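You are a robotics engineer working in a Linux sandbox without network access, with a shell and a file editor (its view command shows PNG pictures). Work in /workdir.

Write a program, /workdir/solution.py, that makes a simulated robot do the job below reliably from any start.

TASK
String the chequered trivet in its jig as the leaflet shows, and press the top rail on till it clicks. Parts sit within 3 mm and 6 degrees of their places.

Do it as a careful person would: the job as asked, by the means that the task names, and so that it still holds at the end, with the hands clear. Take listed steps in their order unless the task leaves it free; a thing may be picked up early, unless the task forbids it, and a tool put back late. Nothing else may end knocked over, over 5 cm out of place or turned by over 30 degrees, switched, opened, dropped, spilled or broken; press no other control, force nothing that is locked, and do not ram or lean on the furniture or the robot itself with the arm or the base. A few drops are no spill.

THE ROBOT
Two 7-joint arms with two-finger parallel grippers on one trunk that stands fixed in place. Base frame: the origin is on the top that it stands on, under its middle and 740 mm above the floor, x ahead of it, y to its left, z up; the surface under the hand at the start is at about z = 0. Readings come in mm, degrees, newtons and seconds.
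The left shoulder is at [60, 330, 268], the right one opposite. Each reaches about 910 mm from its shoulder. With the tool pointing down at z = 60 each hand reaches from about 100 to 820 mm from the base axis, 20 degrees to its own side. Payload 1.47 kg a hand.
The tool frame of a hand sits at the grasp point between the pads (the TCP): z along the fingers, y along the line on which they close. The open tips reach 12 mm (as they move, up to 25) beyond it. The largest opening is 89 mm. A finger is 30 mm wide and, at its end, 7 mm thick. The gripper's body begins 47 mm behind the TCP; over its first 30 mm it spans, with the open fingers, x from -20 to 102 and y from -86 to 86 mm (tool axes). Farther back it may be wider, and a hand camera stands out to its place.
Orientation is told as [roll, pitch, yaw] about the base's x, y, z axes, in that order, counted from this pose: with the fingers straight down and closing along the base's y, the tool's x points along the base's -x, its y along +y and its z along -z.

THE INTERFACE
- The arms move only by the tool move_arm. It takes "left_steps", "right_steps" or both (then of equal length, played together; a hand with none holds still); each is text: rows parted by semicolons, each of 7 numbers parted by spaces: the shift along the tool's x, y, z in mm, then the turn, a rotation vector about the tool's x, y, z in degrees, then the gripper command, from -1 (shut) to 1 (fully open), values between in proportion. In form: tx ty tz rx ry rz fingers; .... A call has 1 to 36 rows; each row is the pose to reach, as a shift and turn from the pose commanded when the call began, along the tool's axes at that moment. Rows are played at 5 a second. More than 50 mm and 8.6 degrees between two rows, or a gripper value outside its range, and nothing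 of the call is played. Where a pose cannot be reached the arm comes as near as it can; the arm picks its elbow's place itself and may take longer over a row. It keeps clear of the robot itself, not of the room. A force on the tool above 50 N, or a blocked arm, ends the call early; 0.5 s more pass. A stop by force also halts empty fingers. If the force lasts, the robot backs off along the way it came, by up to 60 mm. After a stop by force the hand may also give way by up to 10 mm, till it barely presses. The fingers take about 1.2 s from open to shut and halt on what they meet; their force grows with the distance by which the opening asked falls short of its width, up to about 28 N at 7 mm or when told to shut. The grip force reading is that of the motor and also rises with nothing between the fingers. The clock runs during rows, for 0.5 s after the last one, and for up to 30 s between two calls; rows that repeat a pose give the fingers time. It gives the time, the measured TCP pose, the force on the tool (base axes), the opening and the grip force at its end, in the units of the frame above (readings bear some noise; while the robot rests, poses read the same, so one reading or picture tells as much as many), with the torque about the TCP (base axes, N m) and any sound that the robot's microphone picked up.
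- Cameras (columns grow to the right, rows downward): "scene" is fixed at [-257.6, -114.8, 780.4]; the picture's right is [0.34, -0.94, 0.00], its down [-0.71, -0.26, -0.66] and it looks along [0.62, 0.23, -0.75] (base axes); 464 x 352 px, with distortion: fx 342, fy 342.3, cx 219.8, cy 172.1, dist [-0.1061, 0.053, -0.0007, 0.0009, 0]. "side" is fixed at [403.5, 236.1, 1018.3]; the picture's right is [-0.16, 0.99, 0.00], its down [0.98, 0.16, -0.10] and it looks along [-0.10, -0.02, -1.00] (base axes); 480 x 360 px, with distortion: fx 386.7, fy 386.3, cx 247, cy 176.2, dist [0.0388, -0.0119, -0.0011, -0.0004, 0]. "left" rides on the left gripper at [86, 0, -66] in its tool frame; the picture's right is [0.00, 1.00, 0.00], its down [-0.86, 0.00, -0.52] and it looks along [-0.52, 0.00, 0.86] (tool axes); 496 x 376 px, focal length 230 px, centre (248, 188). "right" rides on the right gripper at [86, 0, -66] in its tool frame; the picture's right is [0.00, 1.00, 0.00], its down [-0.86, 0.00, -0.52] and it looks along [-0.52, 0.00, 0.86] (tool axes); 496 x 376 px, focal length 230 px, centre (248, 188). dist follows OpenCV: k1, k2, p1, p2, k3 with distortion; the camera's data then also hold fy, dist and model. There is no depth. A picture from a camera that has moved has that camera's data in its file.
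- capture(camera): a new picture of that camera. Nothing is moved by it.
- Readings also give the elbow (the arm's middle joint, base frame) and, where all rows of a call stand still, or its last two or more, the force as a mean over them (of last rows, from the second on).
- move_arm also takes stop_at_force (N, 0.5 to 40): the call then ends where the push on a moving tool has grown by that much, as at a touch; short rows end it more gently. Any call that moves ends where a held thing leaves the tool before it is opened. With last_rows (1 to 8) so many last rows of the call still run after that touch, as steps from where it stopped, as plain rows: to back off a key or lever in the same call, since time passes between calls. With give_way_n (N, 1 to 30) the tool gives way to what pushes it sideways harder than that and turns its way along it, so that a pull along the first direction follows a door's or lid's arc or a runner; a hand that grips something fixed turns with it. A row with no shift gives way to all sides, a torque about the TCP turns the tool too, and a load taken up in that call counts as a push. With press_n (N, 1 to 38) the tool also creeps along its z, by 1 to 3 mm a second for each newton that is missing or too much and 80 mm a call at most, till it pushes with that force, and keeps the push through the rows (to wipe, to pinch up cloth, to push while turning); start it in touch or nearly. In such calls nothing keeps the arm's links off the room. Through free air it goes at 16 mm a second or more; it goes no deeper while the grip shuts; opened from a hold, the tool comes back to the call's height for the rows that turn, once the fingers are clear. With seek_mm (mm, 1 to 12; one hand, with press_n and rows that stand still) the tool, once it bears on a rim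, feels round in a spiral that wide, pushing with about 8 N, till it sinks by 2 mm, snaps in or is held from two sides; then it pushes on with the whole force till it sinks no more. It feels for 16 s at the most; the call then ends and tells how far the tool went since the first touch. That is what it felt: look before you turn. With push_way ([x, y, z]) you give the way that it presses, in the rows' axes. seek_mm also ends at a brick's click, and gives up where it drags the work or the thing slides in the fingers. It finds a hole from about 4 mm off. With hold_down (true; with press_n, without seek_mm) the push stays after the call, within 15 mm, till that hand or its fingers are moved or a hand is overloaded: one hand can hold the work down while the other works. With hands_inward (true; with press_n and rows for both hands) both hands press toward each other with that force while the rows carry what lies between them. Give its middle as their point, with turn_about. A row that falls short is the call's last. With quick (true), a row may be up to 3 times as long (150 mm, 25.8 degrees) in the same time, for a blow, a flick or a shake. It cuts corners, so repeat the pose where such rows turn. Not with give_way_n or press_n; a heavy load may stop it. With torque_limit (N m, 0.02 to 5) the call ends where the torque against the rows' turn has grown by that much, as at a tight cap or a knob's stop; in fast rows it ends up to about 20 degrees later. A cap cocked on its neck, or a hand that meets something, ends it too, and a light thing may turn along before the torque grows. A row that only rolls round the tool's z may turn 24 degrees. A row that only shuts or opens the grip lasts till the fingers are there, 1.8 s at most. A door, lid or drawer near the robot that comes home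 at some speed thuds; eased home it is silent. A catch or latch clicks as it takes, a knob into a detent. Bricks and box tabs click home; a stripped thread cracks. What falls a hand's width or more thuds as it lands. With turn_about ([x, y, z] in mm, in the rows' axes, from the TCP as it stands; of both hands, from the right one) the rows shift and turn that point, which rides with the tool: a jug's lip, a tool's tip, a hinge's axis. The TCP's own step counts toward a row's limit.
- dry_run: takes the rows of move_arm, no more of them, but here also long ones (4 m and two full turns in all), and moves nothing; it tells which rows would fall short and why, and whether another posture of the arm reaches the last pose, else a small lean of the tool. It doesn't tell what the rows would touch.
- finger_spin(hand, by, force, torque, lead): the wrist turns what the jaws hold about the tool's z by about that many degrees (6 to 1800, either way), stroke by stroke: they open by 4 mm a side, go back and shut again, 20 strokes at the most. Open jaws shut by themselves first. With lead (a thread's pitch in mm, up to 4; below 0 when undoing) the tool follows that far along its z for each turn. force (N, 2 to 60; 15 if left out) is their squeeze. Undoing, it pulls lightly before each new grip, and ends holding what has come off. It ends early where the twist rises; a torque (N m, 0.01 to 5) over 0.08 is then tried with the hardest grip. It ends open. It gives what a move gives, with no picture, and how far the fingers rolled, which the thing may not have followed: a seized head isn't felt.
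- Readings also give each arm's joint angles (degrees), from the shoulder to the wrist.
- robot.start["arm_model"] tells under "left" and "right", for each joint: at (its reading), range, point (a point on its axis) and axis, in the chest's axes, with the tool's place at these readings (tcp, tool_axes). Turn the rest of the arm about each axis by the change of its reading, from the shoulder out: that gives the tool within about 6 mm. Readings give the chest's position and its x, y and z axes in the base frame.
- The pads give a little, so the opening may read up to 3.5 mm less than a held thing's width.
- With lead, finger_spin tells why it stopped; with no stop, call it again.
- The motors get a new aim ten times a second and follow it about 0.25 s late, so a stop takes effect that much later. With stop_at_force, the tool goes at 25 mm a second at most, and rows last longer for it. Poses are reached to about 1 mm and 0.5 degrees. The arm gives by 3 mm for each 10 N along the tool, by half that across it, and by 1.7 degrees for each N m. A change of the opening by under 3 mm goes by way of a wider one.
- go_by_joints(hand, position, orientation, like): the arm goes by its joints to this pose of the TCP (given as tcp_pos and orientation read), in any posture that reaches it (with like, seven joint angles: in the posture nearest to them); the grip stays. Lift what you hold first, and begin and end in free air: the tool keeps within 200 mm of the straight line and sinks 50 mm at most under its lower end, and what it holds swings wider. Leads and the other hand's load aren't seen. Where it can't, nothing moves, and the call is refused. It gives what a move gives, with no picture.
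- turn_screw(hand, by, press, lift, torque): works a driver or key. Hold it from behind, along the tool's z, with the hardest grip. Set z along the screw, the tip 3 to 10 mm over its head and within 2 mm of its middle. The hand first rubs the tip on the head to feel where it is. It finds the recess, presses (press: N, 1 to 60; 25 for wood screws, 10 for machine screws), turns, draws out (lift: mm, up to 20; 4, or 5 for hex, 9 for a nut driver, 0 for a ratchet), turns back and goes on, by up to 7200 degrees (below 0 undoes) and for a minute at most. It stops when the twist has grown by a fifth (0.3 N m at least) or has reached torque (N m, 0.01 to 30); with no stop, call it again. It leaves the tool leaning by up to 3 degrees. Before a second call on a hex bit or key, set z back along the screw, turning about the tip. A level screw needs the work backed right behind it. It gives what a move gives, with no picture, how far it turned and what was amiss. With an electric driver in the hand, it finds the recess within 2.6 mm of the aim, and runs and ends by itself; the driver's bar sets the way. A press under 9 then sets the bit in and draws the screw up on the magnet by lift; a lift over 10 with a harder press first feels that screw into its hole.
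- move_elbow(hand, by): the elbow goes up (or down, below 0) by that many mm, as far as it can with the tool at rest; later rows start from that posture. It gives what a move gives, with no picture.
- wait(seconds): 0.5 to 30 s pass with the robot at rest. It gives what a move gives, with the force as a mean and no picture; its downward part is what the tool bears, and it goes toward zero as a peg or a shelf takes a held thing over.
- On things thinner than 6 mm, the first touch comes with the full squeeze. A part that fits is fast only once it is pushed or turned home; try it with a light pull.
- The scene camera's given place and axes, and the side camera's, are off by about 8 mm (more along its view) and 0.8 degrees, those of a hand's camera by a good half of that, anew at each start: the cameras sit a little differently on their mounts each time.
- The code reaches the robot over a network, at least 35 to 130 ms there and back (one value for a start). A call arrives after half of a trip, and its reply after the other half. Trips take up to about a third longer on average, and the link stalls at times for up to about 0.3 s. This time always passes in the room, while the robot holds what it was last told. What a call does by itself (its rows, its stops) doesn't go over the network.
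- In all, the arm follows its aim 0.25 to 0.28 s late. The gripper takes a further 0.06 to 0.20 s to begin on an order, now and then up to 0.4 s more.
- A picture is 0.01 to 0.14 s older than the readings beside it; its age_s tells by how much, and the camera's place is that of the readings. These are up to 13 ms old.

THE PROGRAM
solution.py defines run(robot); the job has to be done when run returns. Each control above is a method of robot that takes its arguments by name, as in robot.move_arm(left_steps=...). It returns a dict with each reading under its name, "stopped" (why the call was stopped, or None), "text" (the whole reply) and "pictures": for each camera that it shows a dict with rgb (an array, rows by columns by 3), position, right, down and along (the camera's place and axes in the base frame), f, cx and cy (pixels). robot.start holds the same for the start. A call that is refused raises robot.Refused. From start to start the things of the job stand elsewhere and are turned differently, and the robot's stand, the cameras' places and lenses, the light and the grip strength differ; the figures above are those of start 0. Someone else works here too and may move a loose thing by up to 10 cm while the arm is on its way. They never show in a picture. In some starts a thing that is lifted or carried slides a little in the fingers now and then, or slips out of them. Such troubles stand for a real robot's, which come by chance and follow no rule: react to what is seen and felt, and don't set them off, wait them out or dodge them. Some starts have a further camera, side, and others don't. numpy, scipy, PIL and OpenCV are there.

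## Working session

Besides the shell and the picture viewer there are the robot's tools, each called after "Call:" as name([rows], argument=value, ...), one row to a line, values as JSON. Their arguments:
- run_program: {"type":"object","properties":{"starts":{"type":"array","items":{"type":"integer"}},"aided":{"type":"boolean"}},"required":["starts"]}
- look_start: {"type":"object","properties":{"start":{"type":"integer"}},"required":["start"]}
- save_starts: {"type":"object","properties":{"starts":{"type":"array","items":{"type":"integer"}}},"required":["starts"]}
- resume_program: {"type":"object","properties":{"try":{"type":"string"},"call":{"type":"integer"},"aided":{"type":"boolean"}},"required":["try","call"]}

Start 0 reads:
time_s: 0.0
left_tcp_pos: [471.9, 444.7, 284.2]
left_orientation: [0.0, 0.0, 0.0]
left_wrist_force: [0.2, -0.6, -0.4]
left_wrist_torque: [0.0, -0.02, -0.03]
left_finger_gap: 88.7
left_finger_force: 0.1
left_joint angles: [-75.6, -17.5, 53.3, 117.8, 14.6, 73.4, 152.2]
left_elbow: [82.6, 261.6, 555.2]
right_tcp_pos: [462.0, -26.4, 351.4]
right_orientation: [0.0, 0.0, 0.0]
right_wrist_force: [0.1, -0.7, -0.9]
right_wrist_torque: [0.0, 0.0, 0.0]
right_finger_gap: 88.8
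right_finger_force: 0.1
right_joint angles: [23.8, 5.4, 14.1, 90.4, -1.3, 84.4, -142.0]
right_elbow: [129.0, -287.6, 553.0]
chest position: [-0.0, 0.0, 267.9]
chest axes: [[1.0, 0.0, 0.0], [0.0, 1.0, 0.0], [0.0, 0.0, 1.0]]
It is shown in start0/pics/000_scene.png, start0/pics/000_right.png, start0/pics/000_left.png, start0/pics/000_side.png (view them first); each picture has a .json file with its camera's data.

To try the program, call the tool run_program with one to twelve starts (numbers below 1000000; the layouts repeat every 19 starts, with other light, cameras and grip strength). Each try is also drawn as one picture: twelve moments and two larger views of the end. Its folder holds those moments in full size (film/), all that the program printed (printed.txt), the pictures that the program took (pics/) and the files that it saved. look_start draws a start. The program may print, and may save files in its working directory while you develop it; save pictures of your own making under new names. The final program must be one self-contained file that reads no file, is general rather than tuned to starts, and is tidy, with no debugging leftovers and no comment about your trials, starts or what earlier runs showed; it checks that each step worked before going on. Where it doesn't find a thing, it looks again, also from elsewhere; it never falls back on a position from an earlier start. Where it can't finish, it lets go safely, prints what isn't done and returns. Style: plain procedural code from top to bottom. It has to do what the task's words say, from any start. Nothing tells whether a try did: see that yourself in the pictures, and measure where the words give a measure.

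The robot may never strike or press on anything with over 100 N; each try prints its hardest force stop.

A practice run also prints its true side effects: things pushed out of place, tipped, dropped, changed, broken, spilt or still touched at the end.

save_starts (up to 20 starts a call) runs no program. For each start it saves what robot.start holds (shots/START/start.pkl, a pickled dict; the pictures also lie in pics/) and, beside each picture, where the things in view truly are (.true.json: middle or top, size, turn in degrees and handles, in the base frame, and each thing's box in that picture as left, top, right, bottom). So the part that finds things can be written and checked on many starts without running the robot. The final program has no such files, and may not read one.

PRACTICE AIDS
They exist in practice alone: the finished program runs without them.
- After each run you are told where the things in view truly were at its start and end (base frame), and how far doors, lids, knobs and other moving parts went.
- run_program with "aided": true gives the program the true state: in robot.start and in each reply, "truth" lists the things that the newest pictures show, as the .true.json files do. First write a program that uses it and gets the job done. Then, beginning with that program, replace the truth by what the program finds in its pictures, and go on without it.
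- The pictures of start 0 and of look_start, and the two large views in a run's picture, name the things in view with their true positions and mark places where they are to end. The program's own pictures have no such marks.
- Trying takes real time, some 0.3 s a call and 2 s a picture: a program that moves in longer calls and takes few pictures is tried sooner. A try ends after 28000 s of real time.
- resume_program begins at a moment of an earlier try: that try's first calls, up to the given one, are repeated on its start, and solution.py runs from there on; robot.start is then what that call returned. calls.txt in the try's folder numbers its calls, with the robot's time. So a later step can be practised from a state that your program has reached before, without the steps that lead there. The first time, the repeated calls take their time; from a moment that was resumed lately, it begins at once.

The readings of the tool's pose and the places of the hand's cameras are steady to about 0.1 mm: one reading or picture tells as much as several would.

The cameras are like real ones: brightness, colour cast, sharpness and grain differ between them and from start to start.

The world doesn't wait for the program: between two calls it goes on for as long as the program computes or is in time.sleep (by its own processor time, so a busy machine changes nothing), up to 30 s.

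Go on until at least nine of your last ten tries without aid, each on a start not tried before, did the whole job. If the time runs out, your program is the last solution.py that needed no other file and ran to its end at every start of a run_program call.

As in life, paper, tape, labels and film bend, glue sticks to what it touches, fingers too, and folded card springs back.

```bash
cd /workdir; ls -laR . | head -60; nproc; free -g; python3 -c "import cv2, numpy, scipy; print(cv2.__version__, numpy.__version__, scipy.__version__)"
```

```text
.:
total 16
drwxr-xr-x  4 agent agent 4096 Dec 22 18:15 .
drwxr-xr-x 22 root  root  4096 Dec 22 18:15 ..
drwxr-xr-x  2 agent agent 4096 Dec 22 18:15 pics
drwxr-xr-x  3 agent agent 4096 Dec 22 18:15 start0

./pics:
total 8
drwxr-xr-x 2 agent agent 4096 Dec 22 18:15 .
drwxr-xr-x 4 agent agent 4096 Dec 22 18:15 ..

./start0:
total 12
drwxr-xr-x 3 agent agent 4096 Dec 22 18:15 .
drwxr-xr-x 4 agent agent 4096 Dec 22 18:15 ..
drwxr-xr-x 2 agent agent 4096 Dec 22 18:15 pics

./start0/pics:
total 932
drwxr-xr-x 2 agent agent   4096 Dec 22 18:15 .
drwxr-xr-x 3 agent agent   4096 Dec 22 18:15 ..
-rw-r--r-- 1 agent agent    191 Jan  1  1970 000_left.json
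-rw-r--r-- 1 agent agent 223708 Jan  1  1970 000_left.png
-rw-r--r-- 1 agent agent    191 Jan  1  1970 000_right.json
-rw-r--r-- 1 agent agent 245111 Jan  1  1970 000_right.png
-rw-r--r-- 1 agent agent    275 Jan  1  1970 000_scene.json
-rw-r--r-- 1 agent agent 220152 Jan  1  1970 000_scene.png
-rw-r--r-- 1 agent agent    274 Jan  1  1970 000_side.json
-rw-r--r-- 1 agent agent 236677 Jan  1  1970 000_side.png
2
               total        used        free      shared  buff/cache   available
Mem:               3           0           3           0           0           3
Swap:              0           0           0
4.12.0 2.3.5 1.16.1
```

View /workdir/start0/pics/000_scene.png

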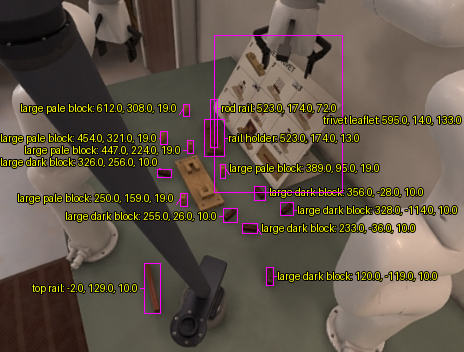

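View /workdir/start0/pics/000_right.png

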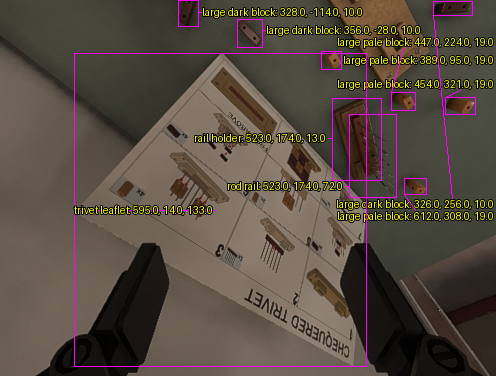

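View /workdir/start0/pics/000_left.png

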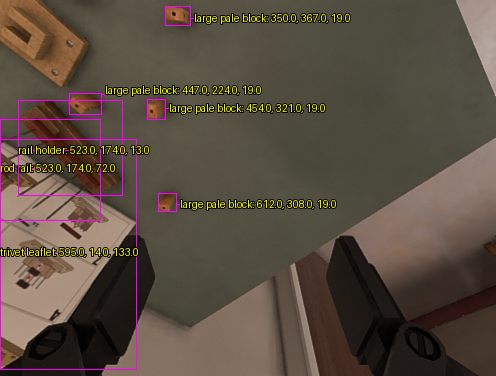

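View /workdir/start0/pics/000_side.png

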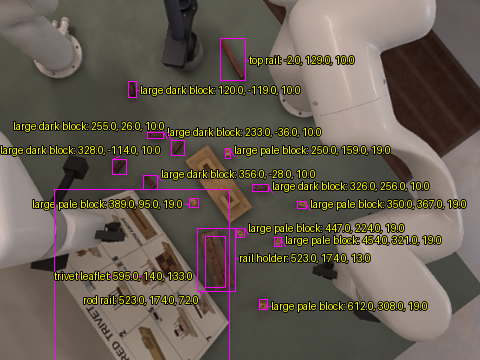

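Call:
save_starts(starts=[0,1,2,3,4,5,6,7,8,9,10,11,12,13,14,15,16,17,18])

```text
shots/0: start.pkl, pics/000_scene.true.json, pics/000_right.true.json, pics/000_left.true.json, pics/000_side.true.json
shots/1: start.pkl, pics/000_scene.true.json, pics/000_right.true.json, pics/000_left.true.json, pics/000_side.true.json
shots/2: start.pkl, pics/000_scene.true.json, pics/000_right.true.json, pics/000_left.true.json, pics/000_side.true.json
shots/3: start.pkl, pics/000_scene.true.json, pics/000_right.true.json, pics/000_left.true.json, pics/000_side.true.json
shots/4: start.pkl, pics/000_scene.true.json, pics/000_right.true.json, pics/000_left.true.json, pics/000_side.true.json
shots/5: start.pkl, pics/000_scene.true.json, pics/000_right.true.json, pics/000_left.true.json, pics/000_side.true.json
shots/6: start.pkl, pics/000_scene.true.json, pics/000_right.true.json, pics/000_left.true.json, pics/000_side.true.json
shots/7: start.pkl, pics/000_scene.true.json, pics/000_right.true.json, pics/000_left.true.json, pics/000_side.true.json
shots/8: start.pkl, pics/000_scene.true.json, pics/000_right.true.json, pics/000_left.true.json, pics/000_side.true.json
shots/9: start.pkl, pics/000_scene.true.json, pics/000_right.true.json, pics/000_left.true.json, pics/000_side.true.json
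shots/10: start.pkl, pics/000_scene.true.json, pics/000_right.true.json, pics/000_left.true.json, pics/000_side.true.json
shots/11: start.pkl, pics/000_scene.true.json, pics/000_right.true.json, pics/000_left.true.json, pics/000_side.true.json
shots/12: start.pkl, pics/000_scene.true.json, pics/000_right.true.json, pics/000_left.true.json, pics/000_side.true.json
shots/13: start.pkl, pics/000_scene.true.json, pics/000_right.true.json, pics/000_left.true.json, pics/000_side.true.json
shots/14: start.pkl, pics/000_scene.true.json, pics/000_right.true.json, pics/000_left.true.json, pics/000_side.true.json
shots/15: start.pkl, pics/000_scene.true.json, pics/000_right.true.json, pics/000_left.true.json, pics/000_side.true.json
shots/16: start.pkl, pics/000_scene.true.json, pics/000_right.true.json, pics/000_left.true.json, pics/000_side.true.json
shots/17: start.pkl, pics/000_scene.true.json, pics/000_right.true.json, pics/000_left.true.json, pics/000_side.true.json
shots/18: start.pkl, pics/000_scene.true.json, pics/000_right.true.json, pics/000_left.true.json, pics/000_side.true.json
```

```bash
cd /workdir; cat start0/pics/*.json; echo; ls shots shots/0 shots/0/pics pics | head -80
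```

```text
{"position": [385.5, 444.5, 350.5], "right": [-0.0014, 1.0, 0.0004], "down": [0.8546, 0.0009, 0.5193], "along": [0.5193, 0.001, -0.8546], "f": 230.5, "cx": 248.0, "cy": 188.0, "age_s": 0.067}{"position": [375.3, -26.5, 417.3], "right": [-0.0013, 1.0, 0.0002], "down": [0.8547, 0.001, 0.5191], "along": [0.5191, 0.0008, -0.8547], "f": 230.5, "cx": 248.0, "cy": 188.0, "age_s": 0.074}{"position": [-257.6, -114.8, 780.4], "right": [0.3423, -0.9396, 0.0], "down": [-0.7074, -0.2577, -0.6582], "along": [0.6184, 0.2253, -0.7529], "f": 342.0, "cx": 219.8, "cy": 172.1, "fy": 342.3, "dist": [-0.1061, 0.053, -0.0007, 0.0009, 0], "model": "radial", "age_s": 0.091}{"position": [403.5, 236.1, 1018.3], "right": [-0.1628, 0.9867, 0.0], "down": [0.982, 0.162, -0.0971], "along": [-0.0958, -0.0158, -0.9953], "f": 386.7, "cx": 247.0, "cy": 176.2, "fy": 386.3, "dist": [0.0388, -0.0119, -0.0011, -0.0004, 0], "model": "radial", "age_s": 0.085}
pics:

shots:
0
1
10
11
12
13
14
15
16
17
18
2
3
4
5
6
7
8
9

shots/0:
pics
start.pkl

shots/0/pics:
000_left.json
000_left.png
000_left.true.json
000_right.json
000_right.png
000_right.true.json
000_scene.json
000_scene.png
000_scene.true.json
000_side.json
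000_side.png
000_side.true.json
```

```bash
cd /workdir; cat shots/0/pics/000_scene.true.json; echo; python3 -c "
import pickle
s=pickle.load(open('shots/0/start.pkl','rb'))
for k,v in s.items():
    if k=='pictures':
        for c,p in v.items(): print(c,{a:(b if a!='rgb' else b.shape) for a,b in p.items()})
    else: print(k,':',v)
"
```

```text
{"time_s": 0.0, "things": [{"name": "rod rail", "centre": [523.0, 174.0, 72.0], "size": [117.0, 12.0, 108.0], "yaw": -153.0, "tilt": 0, "foot_top_z": [18.0, 126.0], "box": [210, 99, 217, 147]}, {"name": "large pale block", "centre": [454.0, 321.0, 19.0], "size": [19.0, 12.0, 39.0], "yaw": -6.0, "tilt": 0, "foot_top_z": [0.0, 39.0], "box": [160, 131, 167, 144]}, {"name": "large dark block", "centre": [356.0, -28.0, 10.0], "size": [39.0, 12.0, 19.0], "yaw": -130.0, "tilt": 0, "foot_top_z": [0.0, 19.0], "box": [254, 186, 265, 200]}, {"name": "large pale block", "centre": [389.0, 95.0, 19.0], "size": [19.0, 12.0, 39.0], "yaw": -141.0, "tilt": 0, "foot_top_z": [0.0, 39.0], "box": [220, 164, 225, 178]}, {"name": "large dark block", "centre": [233.0, -36.0, 10.0], "size": [39.0, 12.0, 19.0], "yaw": 100.0, "tilt": 0, "foot_top_z": [0.0, 19.0], "box": [242, 223, 257, 233]}, {"name": "large pale block", "centre": [447.0, 224.0, 19.0], "size": [19.0, 12.0, 39.0], "yaw": 42.0, "tilt": 0, "foot_top_z": [0.0, 39.0], "box": [187, 140, 193, 153]}, {"name": "large dark block", "centre": [328.0, -114.0, 10.0], "size": [39.0, 12.0, 19.0], "yaw": 151.0, "tilt": 0, "foot_top_z": [0.0, 19.0], "box": [280, 202, 293, 215]}, {"name": "large pale block", "centre": [250.0, 159.0, 19.0], "size": [19.0, 12.0, 39.0], "yaw": 19.0, "tilt": 0, "foot_top_z": [0.0, 39.0], "box": [180, 193, 187, 206]}, {"name": "large dark block", "centre": [120.0, -119.0, 10.0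], "size": [39.0, 12.0, 19.0], "yaw": -163.0, "tilt": 0, "foot_top_z": [0.0, 19.0], "box": [266, 267, 273, 285]}, {"name": "large pale block", "centre": [350.0, 367.0, 19.0], "size": [19.0, 12.0, 39.0], "yaw": 83.0, "tilt": 0, "foot_top_z": [0.0, 39.0]}, {"name": "large dark block", "centre": [326.0, 256.0, 10.0], "size": [39.0, 12.0, 19.0], "yaw": -87.0, "tilt": 0, "foot_top_z": [0.0, 19.0], "box": [157, 169, 171, 177]}, {"name": "large pale block", "centre": [612.0, 308.0, 19.0], "size": [19.0, 12.0, 39.0], "yaw": 83.0, "tilt": 0, "foot_top_z": [0.0, 39.0], "box": [183, 104, 189, 116]}, {"name": "large dark block", "centre": [255.0, 26.0, 10.0], "size": [39.0, 12.0, 19.0], "yaw": 153.0, "tilt": 0, "foot_top_z": [0.0, 19.0], "box": [223, 208, 237, 222]}, {"name": "top rail", "centre": [-2.0, 129.0, 10.0], "size": [117.0, 12.0, 19.0], "yaw": 38.0, "tilt": 0, "foot_top_z": [0.0, 19.0], "box": [144, 263, 160, 313]}, {"name": "trivet leaflet", "centre": [595.0, 14.0, 133.0], "size": [420.0, 193.0, 265.0], "yaw": -134.0, "tilt": 0, "foot_top_z": [0.0, 265.0], "box": [214, 35, 342, 192]}, {"name": "rail holder", "centre": [523.0, 174.0, 13.0], "size": [148.0, 52.0, 26.0], "yaw": -153.0, "tilt": 0, "foot_top_z": [0.0, 26.0], "box": [204, 119, 224, 156]}]}
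stopped : None
text : time_s: 0.0
left_tcp_pos: [471.9, 444.7, 284.2]
left_orientation: [0.0, 0.0, 0.0]
left_wrist_force: [0.2, -0.6, -0.4]
left_wrist_torque: [0.0, -0.02, -0.03]
left_finger_gap: 88.7
left_finger_force: 0.1
left_joint angles: [-75.6, -17.5, 53.3, 117.8, 14.6, 73.4, 152.2]
left_elbow: [82.6, 261.6, 555.2]
right_tcp_pos: [462.0, -26.4, 351.4]
right_orientation: [0.0, 0.0, 0.0]
right_wrist_force: [0.1, -0.7, -0.9]
right_wrist_torque: [0.0, 0.0, 0.0]
right_finger_gap: 88.8
right_finger_force: 0.1
right_joint angles: [23.8, 5.4, 14.1, 90.4, -1.3, 84.4, -142.0]
right_elbow: [129.0, -287.6, 553.0]
chest position: [-0.0, 0.0, 267.9]
chest axes: [[1.0, 0.0, 0.0], [0.0, 1.0, 0.0], [0.0, 0.0, 1.0]]
time_s : 0.0
left_tcp_pos : [471.9, 444.7, 284.2]
left_orientation : [0.0, 0.0, 0.0]
left_wrist_force : [0.2, -0.6, -0.4]
left_wrist_torque : [0.0, -0.02, -0.03]
left_finger_gap : 88.7
left_finger_force : 0.1
left_joint angles : [-75.6, -17.5, 53.3, 117.8, 14.6, 73.4, 152.2]
left_elbow : [82.6, 261.6, 555.2]
right_tcp_pos : [462.0, -26.4, 351.4]
right_orientation : [0.0, 0.0, 0.0]
right_wrist_force : [0.1, -0.7, -0.9]
right_wrist_torque : [0.0, 0.0, 0.0]
right_finger_gap : 88.8
right_finger_force : 0.1
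right_joint angles : [23.8, 5.4, 14.1, 90.4, -1.3, 84.4, -142.0]
right_elbow : [129.0, -287.6, 553.0]
chest position : [-0.0, 0.0, 267.9]
chest axes : [[1.0, 0.0, 0.0], [0.0, 1.0, 0.0], [0.0, 0.0, 1.0]]
scene {'position': array([-257.6, -114.8,  780.4]), 'right': array([ 0.3423, -0.9396,  0.    ]), 'down': array([-0.7074, -0.2577, -0.6582]), 'along': array([ 0.6184,  0.2253, -0.7529]), 'f': 342.0, 'cx': 219.8, 'cy': 172.1, 'fy': 342.3, 'dist': array([-0.1061,  0.053 , -0.0007,  0.0009,  0.    ]), 'model': 'radial', 'age_s': 0.091, 'rgb': (352, 464, 3)}
right {'position': array([375.3, -26.5, 417.3]), 'right': array([-1.3e-03,  1.0e+00,  2.0e-04]), 'down': array([0.8547, 0.001 , 0.5191]), 'along': array([ 5.191e-01,  8.000e-04, -8.547e-01]), 'f': 230.5, 'cx': 248.0, 'cy': 188.0, 'age_s': 0.074, 'rgb': (376, 496, 3)}
left {'position': array([385.5, 444.5, 350.5]), 'right': array([-1.4e-03,  1.0e+00,  4.0e-04]), 'down': array([0.8546, 0.0009, 0.5193]), 'along': array([ 0.5193,  0.001 , -0.8546]), 'f': 230.5, 'cx': 248.0, 'cy': 188.0, 'age_s': 0.067, 'rgb': (376, 496, 3)}
side {'position': array([ 403.5,  236.1, 1018.3]), 'right': array([-0.1628,  0.9867,  0.    ]), 'down': array([ 0.982 ,  0.162 , -0.0971]), 'along': array([-0.0958, -0.0158, -0.9953]), 'f': 386.7, 'cx': 247.0, 'cy': 176.2, 'fy': 386.3, 'dist': array([ 0.0388, -0.0119, -0.0011, -0.0004,  0.    ]), 'model': 'radial', 'age_s': 0.085, 'rgb': (360, 480, 3)}
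arm_model : {'left': {'at': [-75.56, -17.51, 53.29, 117.78, 14.58, 73.4, 152.17], 'range': [[-175.0, 175.0], [-116.0, 118.0], [-175.0, 175.0], [-3.0, 181.0], [-175.0, 175.0], [-95.0, 178.0], [-175.0, 175.0]], 'point': [[60.0, 330.0, 0.0], [60.0, 330.0, 0.0], [38.0, 244.6, 279.5], [86.2, 263.1, 288.9], [404.6, 409.1, 263.0], [404.6, 409.1, 263.0], [471.8, 444.6, 166.1]], 'axis': [[0.0, 0.0, -1.0], [-0.9684, 0.2493, 0.0], [0.075, 0.2913, -0.9537], [-0.3883, 0.8894, 0.2411], [-0.8475, -0.4474, 0.2854], [-0.4669, 0.8843, -0.0001], [-0.0003, -0.0001, 1.0]], 'slides': [False, False, False, False, False, False, False], 'tcp': [471.8, 444.6, 16.3], 'tool_axes': [[-1.0, 0.0, -0.0003], [0.0, 1.0, 0.0001], [0.0003, 0.0001, -1.0]]}, 'right': {'at': [23.81, 5.42, 14.13, 90.39, -1.33, 84.35, -141.98], 'range': [[-175.0, 175.0], [-116.0, 118.0], [-175.0, 175.0], [-3.0, 181.0], [-175.0, 175.0], [-95.0, 178.0], [-175.0, 175.0]], 'point': [[60.0, -330.0, 0.0], [60.0, -330.0, 0.0], [85.3, -318.8, 291.7], [126.5, -286.6, 286.9], [402.1, -73.4, 330.3], [402.1, -73.4, 330.3], [462.0, -26.6, 233.3]], 'axis': [[0.0, 0.0, 1.0], [-0.4038, 0.9149, 0.0], [0.0864, 0.0381, 0.9955], [-0.614, 0.789, 0.0231], [0.784, 0.6129, -0.0984], [-0.6159, 0.7878, 0.0], [0.0, 0.0001, -1.0]], 'slides': [False, False, False, False, False, False, False], 'tcp': [462.0, -26.6, 83.5], 'tool_axes': [[-1.0, -0.0001, 0.0], [-0.0001, 1.0, 0.0001], [0.0, 0.0001, -1.0]]}}
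```

```bash
cd /workdir; mkdir -p v; python3 -c "
import cv2
for c in ['scene','right','left','side']:
    im=cv2.imread(f'shots/0/pics/000_{c}.png')
    cv2.imwrite(f'v/0_{c}.png',cv2.resize(im,None,fx=3,fy=3,interpolation=cv2.INTER_CUBIC))
"
```

```text
(no output)
```

View /workdir/v/0_right.png

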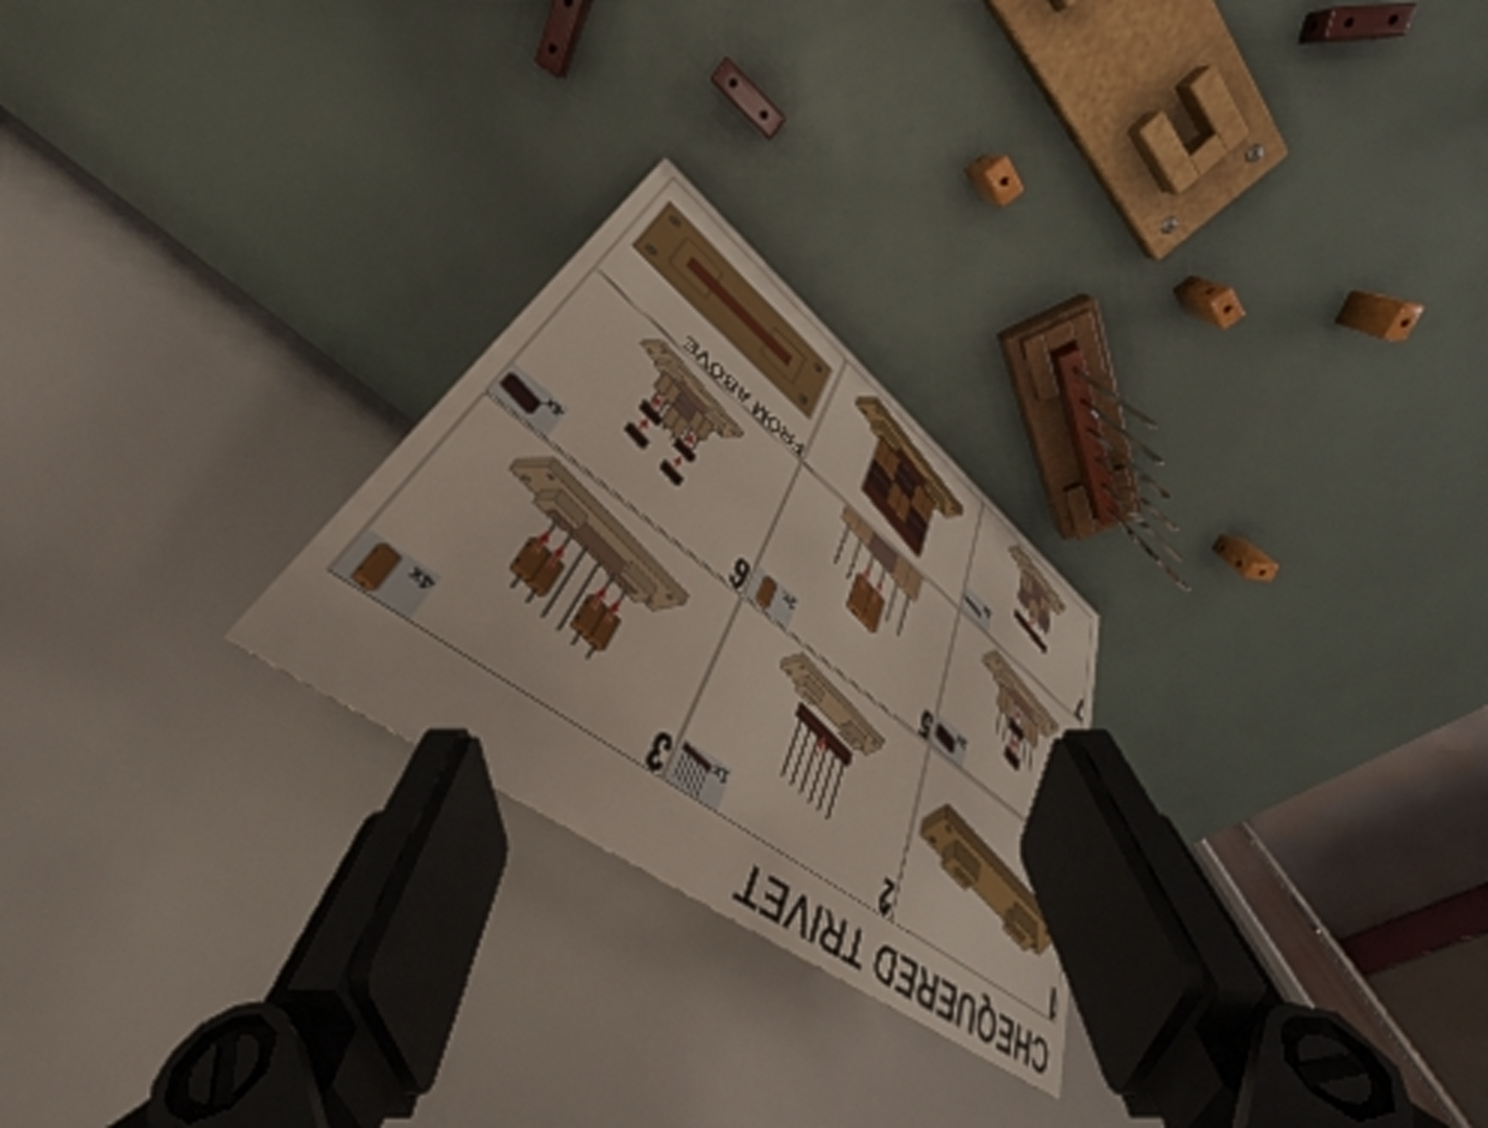

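View /workdir/v/0_scene.png

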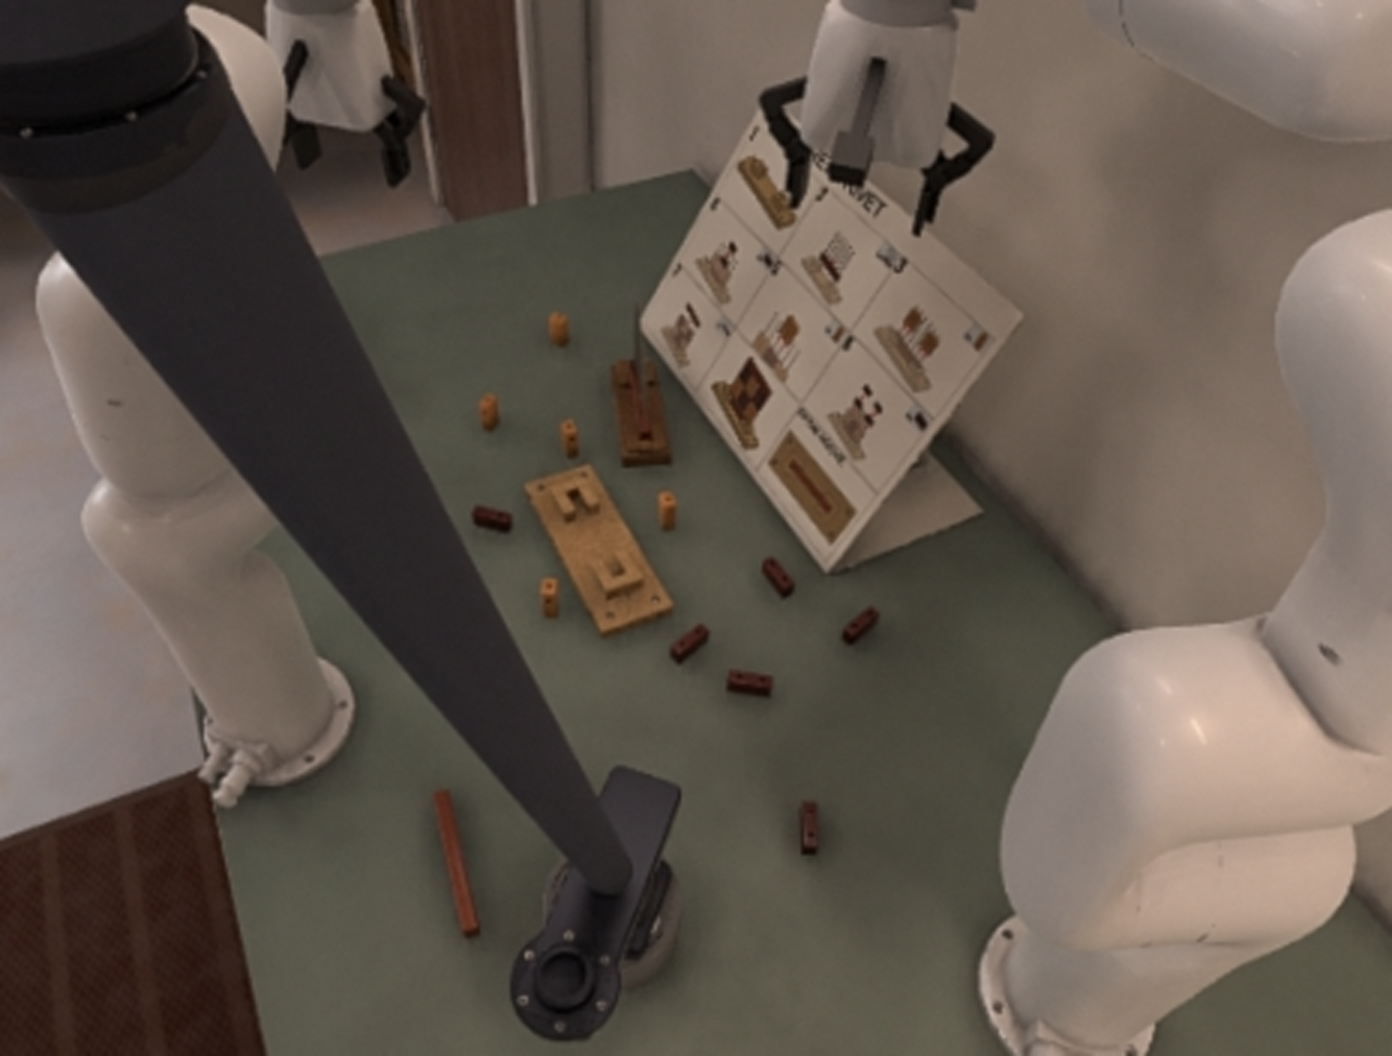

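```bash
cd /workdir; cat > truth.py <<'E'
import json,glob
def things(s,base='shots'):
    out=[]
    for f in sorted(glob.glob(f'{base}/{s}/pics/000_*.true.json')):
        for t in json.load(open(f))['things']:
            if not any(o['name']==t['name'] and o['centre']==t['centre'] for o in out): out.append(t)
    return out
E
python3 -c "
from truth import *
import pickle
for s in range(19):
    st=pickle.load(open(f'shots/{s}/start.pkl','rb'))
    print('== start',s,list(st['pictures']),st['left_tcp_pos'],st['right_tcp_pos'],st['chest position'], st['left_orientation'], st['pictures']['scene']['position'])
    T=things(s)
    from collections import Counter
    print(dict(Counter((t['name'],tuple(t['size'])) for t in T)))
    for t in T:
        if 'block' not in t['name']: print('   ',t['name'],t['centre'],t['yaw'],t['tilt'])
"; python3 -c "
import cv2,numpy as np
ims=[cv2.imread(f'shots/{s}/pics/000_scene.png') for s in range(19)]
print([i.shape for i in ims])
ims=[cv2.resize(i,(464,352)) for i in ims]+[np.zeros((352,464,3),np.uint8)]
for k in range(2):
    sub=ims[k*12:(k+1)*12]
    cv2.imwrite(f'v/mont{k}.png',np.vstack([np.hstack(sub[i:i+4]) for i in range(0,len(sub),4)]))
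"
```

```text
== start 0 ['scene', 'right', 'left', 'side'] [471.9, 444.7, 284.2] [462.0, -26.4, 351.4] [-0.0, 0.0, 267.9] [0.0, 0.0, 0.0] [-257.6 -114.8  780.4]
{('rod rail', (117.0, 12.0, 108.0)): 1, ('large pale block', (19.0, 12.0, 39.0)): 6, ('large dark block', (39.0, 12.0, 19.0)): 6, ('top rail', (117.0, 12.0, 19.0)): 1, ('trivet leaflet', (420.0, 193.0, 265.0)): 1, ('rail holder', (148.0, 52.0, 26.0)): 1}
    rod rail [523.0, 174.0, 72.0] -153.0 0
    top rail [-2.0, 129.0, 10.0] 38.0 0
    trivet leaflet [595.0, 14.0, 133.0] -134.0 0
    rail holder [523.0, 174.0, 13.0] -153.0 0
== start 1 ['scene', 'right', 'left', 'side'] [358.3, 158.5, 353.8] [465.4, -268.5, 245.7] [0.1, 0.2, 268.0] [0.0, 0.0, 0.0] [-115.6  330.8  927.9]
{('rod rail', (117.0, 12.0, 108.0)): 1, ('large pale block', (19.0, 12.0, 39.0)): 6, ('large dark block', (39.0, 12.0, 19.0)): 6, ('top rail', (117.0, 12.0, 19.0)): 1, ('trivet leaflet', (420.0, 193.0, 265.0)): 1, ('rail holder', (148.0, 52.0, 26.0)): 1}
    rod rail [416.0, 228.0, 72.0] -79.0 0
    top rail [427.0, -378.0, 10.0] 71.0 0
    trivet leaflet [592.0, -34.0, 133.0] -90.0 0
    rail holder [416.0, 228.0, 13.0] -79.0 0
== start 2 ['scene', 'right', 'left', 'side'] [434.2, 160.5, 265.3] [409.2, -216.0, 324.9] [0.1, 0.1, 268.1] [0.0, 0.0, 0.0] [-109.7 -462.4  913.6]
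{('rod rail', (117.0, 12.0, 108.0)): 1, ('large pale block', (19.0, 12.0, 39.0)): 6, ('large dark block', (39.0, 12.0, 19.0)): 6, ('top rail', (117.0, 12.0, 19.0)): 1, ('rail holder', (148.0, 52.0, 26.0)): 1, ('trivet leaflet', (420.0, 193.0, 265.0)): 1}
    rod rail [431.0, 191.0, 72.0] -88.0 0
    top rail [411.0, -327.0, 10.0] -93.0 0
    rail holder [431.0, 191.0, 13.0] -88.0 0
    trivet leaflet [608.0, 2.0, 133.0] -92.0 0
== start 3 ['scene', 'right', 'left', 'side'] [410.1, 384.9, 285.5] [463.0, 1.1, 353.0] [-0.0, 0.0, 268.1] [0.1, -0.1, 0.1] [ 362.5 -487.6  834.9]
{('rod rail', (117.0, 12.0, 108.0)): 1, ('large pale block', (19.0, 12.0, 39.0)): 6, ('large dark block', (39.0, 12.0, 19.0)): 6, ('top rail', (117.0, 12.0, 19.0)): 1, ('rail holder', (148.0, 52.0, 26.0)): 1, ('trivet leaflet', (420.0, 193.0, 265.0)): 1}
    rod rail [398.0, 356.0, 72.0] -103.0 0
    top rail [375.0, -250.0, 10.0] 8.0 0
    rail holder [398.0, 356.0, 13.0] -103.0 0
    trivet leaflet [620.0, 86.0, 133.0] -89.0 0
== start 4 ['scene', 'right', 'left', 'side'] [385.8, 67.9, 348.2] [510.2, -343.3, 247.7] [0.1, 0.0, 268.0] [0.0, 0.0, 0.0] [ 86.1 670.9 616.3]
{('rod rail', (117.0, 12.0, 108.0)): 1, ('large pale block', (19.0, 12.0, 39.0)): 6, ('large dark block', (39.0, 12.0, 19.0)): 6, ('top rail', (117.0, 12.0, 19.0)): 1, ('trivet leaflet', (420.0, 193.0, 265.0)): 1, ('rail holder', (148.0, 52.0, 26.0)): 1}
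    rod rail [329.0, 171.0, 72.0] -112.0 0
    top rail [328.0, -443.0, 10.0] -79.0 0
    trivet leaflet [572.0, -22.0, 133.0] -91.0 0
    rail holder [329.0, 171.0, 13.0] -112.0 0
== start 5 ['scene', 'right', 'left', 'side'] [559.3, 337.8, 249.4] [366.0, -139.1, 309.4] [0.0, 0.0, 268.1] [0.0, 0.0, 0.1] [ 11.6 550.7 783.6]
{('rod rail', (117.0, 12.0, 108.0)): 1, ('large pale block', (19.0, 12.0, 39.0)): 6, ('large dark block', (39.0, 12.0, 19.0)): 6, ('top rail', (117.0, 12.0, 19.0)): 1, ('rail holder', (148.0, 52.0, 26.0)): 1, ('trivet leaflet', (420.0, 193.0, 265.0)): 1}
    rod rail [452.0, 157.0, 72.0] -87.0 0
    top rail [388.0, -317.0, 10.0] -176.0 0
    rail holder [452.0, 157.0, 13.0] -87.0 0
    trivet leaflet [622.0, -39.0, 133.0] -90.0 0
== start 6 ['scene', 'right', 'left', 'side'] [460.8, 434.8, 319.2] [455.7, -80.7, 255.1] [-0.0, -0.1, 268.0] [0.0, 0.0, 0.0] [217.6 783.2 718. ]
{('rod rail', (117.0, 12.0, 108.0)): 1, ('large pale block', (19.0, 12.0, 39.0)): 6, ('large dark block', (39.0, 12.0, 19.0)): 6, ('top rail', (117.0, 12.0, 19.0)): 1, ('trivet leaflet', (420.0, 193.0, 265.0)): 1, ('rail holder', (148.0, 52.0, 26.0)): 1}
    rod rail [386.0, 269.0, 72.0] -108.0 0
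    top rail [147.0, -190.0, 10.0] 8.0 0
    trivet leaflet [607.0, 50.0, 133.0] -89.0 0
    rail holder [386.0, 269.0, 13.0] -108.0 0
== start 7 ['scene', 'right', 'left', 'side'] [380.2, 93.5, 291.0] [389.5, -249.7, 337.2] [0.1, -0.2, 267.9] [0.0, 0.0, 0.1] [194.2 615.  740.6]
{('rod rail', (117.0, 12.0, 108.0)): 1, ('large pale block', (19.0, 12.0, 39.0)): 6, ('large dark block', (39.0, 12.0, 19.0)): 6, ('top rail', (117.0, 12.0, 19.0)): 1, ('trivet leaflet', (420.0, 193.0, 265.0)): 1, ('rail holder', (148.0, 52.0, 26.0)): 1}
    rod rail [400.0, 210.0, 72.0] -90.0 0
    top rail [338.0, -365.0, 10.0] -175.0 0
    trivet leaflet [545.0, 57.0, 133.0] -88.0 0
    rail holder [400.0, 210.0, 13.0] -90.0 0
== start 8 ['scene', 'right', 'left', 'side'] [411.1, 213.1, 253.1] [451.0, -103.3, 268.6] [-0.0, 0.1, 267.9] [0.0, -0.1, 0.0] [-115.5  441.8  870.4]
{('rod rail', (117.0, 12.0, 108.0)): 1, ('large pale block', (19.0, 12.0, 39.0)): 6, ('large dark block', (39.0, 12.0, 19.0)): 6, ('top rail', (117.0, 12.0, 19.0)): 1, ('trivet leaflet', (420.0, 193.0, 265.0)): 1, ('rail holder', (148.0, 52.0, 26.0)): 1}
    rod rail [412.0, 165.0, 72.0] -89.0 0
    top rail [162.0, -259.0, 10.0] 119.0 0
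    trivet leaflet [564.0, -42.0, 133.0] -90.0 0
    rail holder [412.0, 165.0, 13.0] -89.0 0
== start 9 ['scene', 'right', 'left', 'side'] [387.5, 56.3, 299.0] [388.6, -251.1, 288.6] [0.1, 0.1, 267.9] [0.0, 0.0, 0.0] [-218.4  294.3  791.4]
{('rod rail', (117.0, 12.0, 108.0)): 1, ('large pale block', (19.0, 12.0, 39.0)): 6, ('large dark block', (39.0, 12.0, 19.0)): 6, ('top rail', (117.0, 12.0, 19.0)): 1, ('trivet leaflet', (420.0, 193.0, 265.0)): 1, ('rail holder', (148.0, 52.0, 26.0)): 1}
    rod rail [333.0, 140.0, 72.0] -106.0 0
    top rail [373.0, -229.0, 10.0] 103.0 0
    trivet leaflet [569.0, -60.0, 133.0] -90.0 0
    rail holder [333.0, 140.0, 13.0] -106.0 0
== start 10 ['scene', 'right', 'left', 'side'] [403.5, 226.3, 308.2] [436.0, -155.0, 292.2] [0.1, 0.1, 268.0] [0.0, 0.0, 0.0] [ 233.3 -720.8  691.2]
{('rod rail', (117.0, 12.0, 108.0)): 1, ('large pale block', (19.0, 12.0, 39.0)): 6, ('large dark block', (39.0, 12.0, 19.0)): 6, ('top rail', (117.0, 12.0, 19.0)): 1, ('rail holder', (148.0, 52.0, 26.0)): 1, ('trivet leaflet', (420.0, 193.0, 265.0)): 1}
    rod rail [435.0, 220.0, 72.0] -81.0 0
    top rail [255.0, -318.0, 10.0] 144.0 0
    rail holder [435.0, 220.0, 13.0] -81.0 0
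    trivet leaflet [606.0, 11.0, 133.0] -89.0 0
== start 11 ['scene', 'right', 'left', 'side'] [355.6, 164.2, 345.4] [409.7, -215.3, 293.1] [-0.1, -0.0, 268.0] [0.0, 0.0, 0.0] [-119.6  351.9  796.4]
{('rod rail', (117.0, 12.0, 108.0)): 1, ('large pale block', (19.0, 12.0, 39.0)): 6, ('large dark block', (39.0, 12.0, 19.0)): 6, ('top rail', (117.0, 12.0, 19.0)): 1, ('rail holder', (148.0, 52.0, 26.0)): 1, ('trivet leaflet', (420.0, 193.0, 265.0)): 1}
    rod rail [434.0, 197.0, 72.0] -88.0 0
    top rail [439.0, 47.0, 10.0] 57.0 0
    rail holder [434.0, 197.0, 13.0] -88.0 0
    trivet leaflet [619.0, -10.0, 133.0] -90.0 0
== start 12 ['scene', 'right', 'left', 'side'] [68.1, 730.3, 354.3] [454.4, 87.9, 276.2] [-0.1, -0.0, 267.9] [0.0, 0.0, 0.0] [568.8 758.9 900.6]
{('rod rail', (117.0, 12.0, 108.0)): 1, ('large pale block', (19.0, 12.0, 39.0)): 6, ('large dark block', (39.0, 12.0, 19.0)): 6, ('top rail', (117.0, 12.0, 19.0)): 1, ('trivet leaflet', (420.0, 193.0, 265.0)): 1}
    rod rail [324.0, 574.0, 72.0] -105.0 0
    top rail [276.0, 177.0, 10.0] -77.0 0
    trivet leaflet [619.0, 340.0, 133.0] -90.0 0
== start 13 ['scene', 'right', 'left', 'side'] [410.9, 212.6, 297.3] [387.5, -56.6, 295.6] [-0.0, 0.0, 268.0] [0.0, 0.0, 0.1] [ 411.3 -589.4  815.1]
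{('rod rail', (117.0, 12.0, 108.0)): 1, ('large pale block', (19.0, 12.0, 39.0)): 6, ('large dark block', (39.0, 12.0, 19.0)): 6, ('top rail', (117.0, 12.0, 19.0)): 1, ('trivet leaflet', (420.0, 193.0, 265.0)): 1, ('rail holder', (148.0, 52.0, 26.0)): 1}
    rod rail [419.0, 248.0, 72.0] -97.0 0
    top rail [168.0, -221.0, 10.0] 44.0 0
    trivet leaflet [569.0, -10.0, 133.0] -90.0 0
    rail holder [419.0, 248.0, 13.0] -97.0 0
== start 14 ['scene', 'right', 'left', 'side'] [433.3, 162.9, 271.3] [400.3, -232.4, 328.4] [-0.0, 0.0, 268.1] [0.0, 0.0, 0.0] [201.6 754.4 680. ]
{('rod rail', (117.0, 12.0, 108.0)): 1, ('large pale block', (19.0, 12.0, 39.0)): 6, ('large dark block', (39.0, 12.0, 19.0)): 6, ('top rail', (117.0, 12.0, 19.0)): 1, ('rail holder', (148.0, 52.0, 26.0)): 1, ('trivet leaflet', (420.0, 193.0, 265.0)): 1}
    rod rail [357.0, 151.0, 72.0] -72.0 0
    top rail [234.0, -371.0, 10.0] -155.0 0
    rail holder [357.0, 151.0, 13.0] -72.0 0
    trivet leaflet [619.0, -60.0, 133.0] -90.0 0
== start 15 ['scene', 'right', 'left', 'side'] [362.8, 147.0, 351.4] [424.3, -272.5, 349.1] [0.1, 0.0, 267.9] [0.0, 0.0, 0.0] [-121.8  352.3  915.5]
{('rod rail', (117.0, 12.0, 108.0)): 1, ('large pale block', (19.0, 12.0, 39.0)): 6, ('large dark block', (39.0, 12.0, 19.0)): 6, ('top rail', (117.0, 12.0, 19.0)): 1, ('rail holder', (148.0, 52.0, 26.0)): 1, ('trivet leaflet', (420.0, 193.0, 265.0)): 1}
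    rod rail [442.0, 185.0, 72.0] -82.0 0
    top rail [311.0, -356.0, 10.0] -167.0 0
    rail holder [442.0, 185.0, 13.0] -82.0 0
    trivet leaflet [599.0, -10.0, 133.0] -88.0 0
== start 16 ['scene', 'right', 'left', 'side'] [462.6, 12.8, 351.7] [465.2, -382.7, 289.4] [-0.0, -0.0, 268.0] [0.0, 0.0, 0.0] [ 296.2 -823.8  817.8]
{('rod rail', (117.0, 12.0, 108.0)): 1, ('large pale block', (19.0, 12.0, 39.0)): 6, ('large dark block', (39.0, 12.0, 19.0)): 6, ('top rail', (117.0, 12.0, 19.0)): 1, ('trivet leaflet', (420.0, 193.0, 265.0)): 1, ('rail holder', (148.0, 52.0, 26.0)): 1}
    rod rail [470.0, 97.0, 72.0] -74.0 0
    top rail [202.0, -367.0, 10.0] 32.0 0
    trivet leaflet [538.0, -242.0, 133.0] -90.0 0
    rail holder [470.0, 97.0, 13.0] -74.0 0
== start 17 ['scene', 'right', 'left', 'side'] [366.1, 139.0, 305.4] [418.8, -197.1, 305.2] [-0.1, -0.1, 267.8] [0.0, 0.0, 0.0] [-196.4 -402.2  823.6]
{('rod rail', (117.0, 12.0, 108.0)): 1, ('large pale block', (19.0, 12.0, 39.0)): 6, ('large dark block', (39.0, 12.0, 19.0)): 6, ('top rail', (117.0, 12.0, 19.0)): 1, ('rail holder', (148.0, 52.0, 26.0)): 1, ('trivet leaflet', (420.0, 193.0, 265.0)): 1}
    rod rail [410.0, 182.0, 72.0] -88.0 0
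    top rail [414.0, -218.0, 10.0] 96.0 0
    rail holder [410.0, 182.0, 13.0] -88.0 0
    trivet leaflet [620.0, 61.0, 133.0] -91.0 0
== start 18 ['scene', 'right', 'left', 'side'] [380.6, 92.6, 345.8] [403.5, -226.7, 289.0] [0.0, -0.0, 268.0] [0.0, 0.0, 0.1] [563.  588.6 688.8]
{('rod rail', (117.0, 12.0, 108.0)): 1, ('large pale block', (19.0, 12.0, 39.0)): 6, ('large dark block', (39.0, 12.0, 19.0)): 6, ('top rail', (117.0, 12.0, 19.0)): 1, ('rail holder', (148.0, 52.0, 26.0)): 1, ('trivet leaflet', (420.0, 193.0, 265.0)): 1}
    rod rail [437.0, 147.0, 72.0] -109.0 0
    top rail [403.0, -98.0, 10.0] 124.0 0
    rail holder [437.0, 147.0, 13.0] -109.0 0
    trivet leaflet [610.0, -9.0, 133.0] -88.0 0
[(352, 464, 3), (352, 464, 3), (352, 464, 3), (352, 464, 3), (352, 464, 3), (352, 464, 3), (352, 464, 3), (352, 464, 3), (352, 464, 3), (352, 464, 3), (352, 464, 3), (352, 464, 3), (352, 464, 3), (352, 464, 3), (352, 464, 3), (352, 464, 3), (352, 464, 3), (352, 464, 3), (352, 464, 3)]
```

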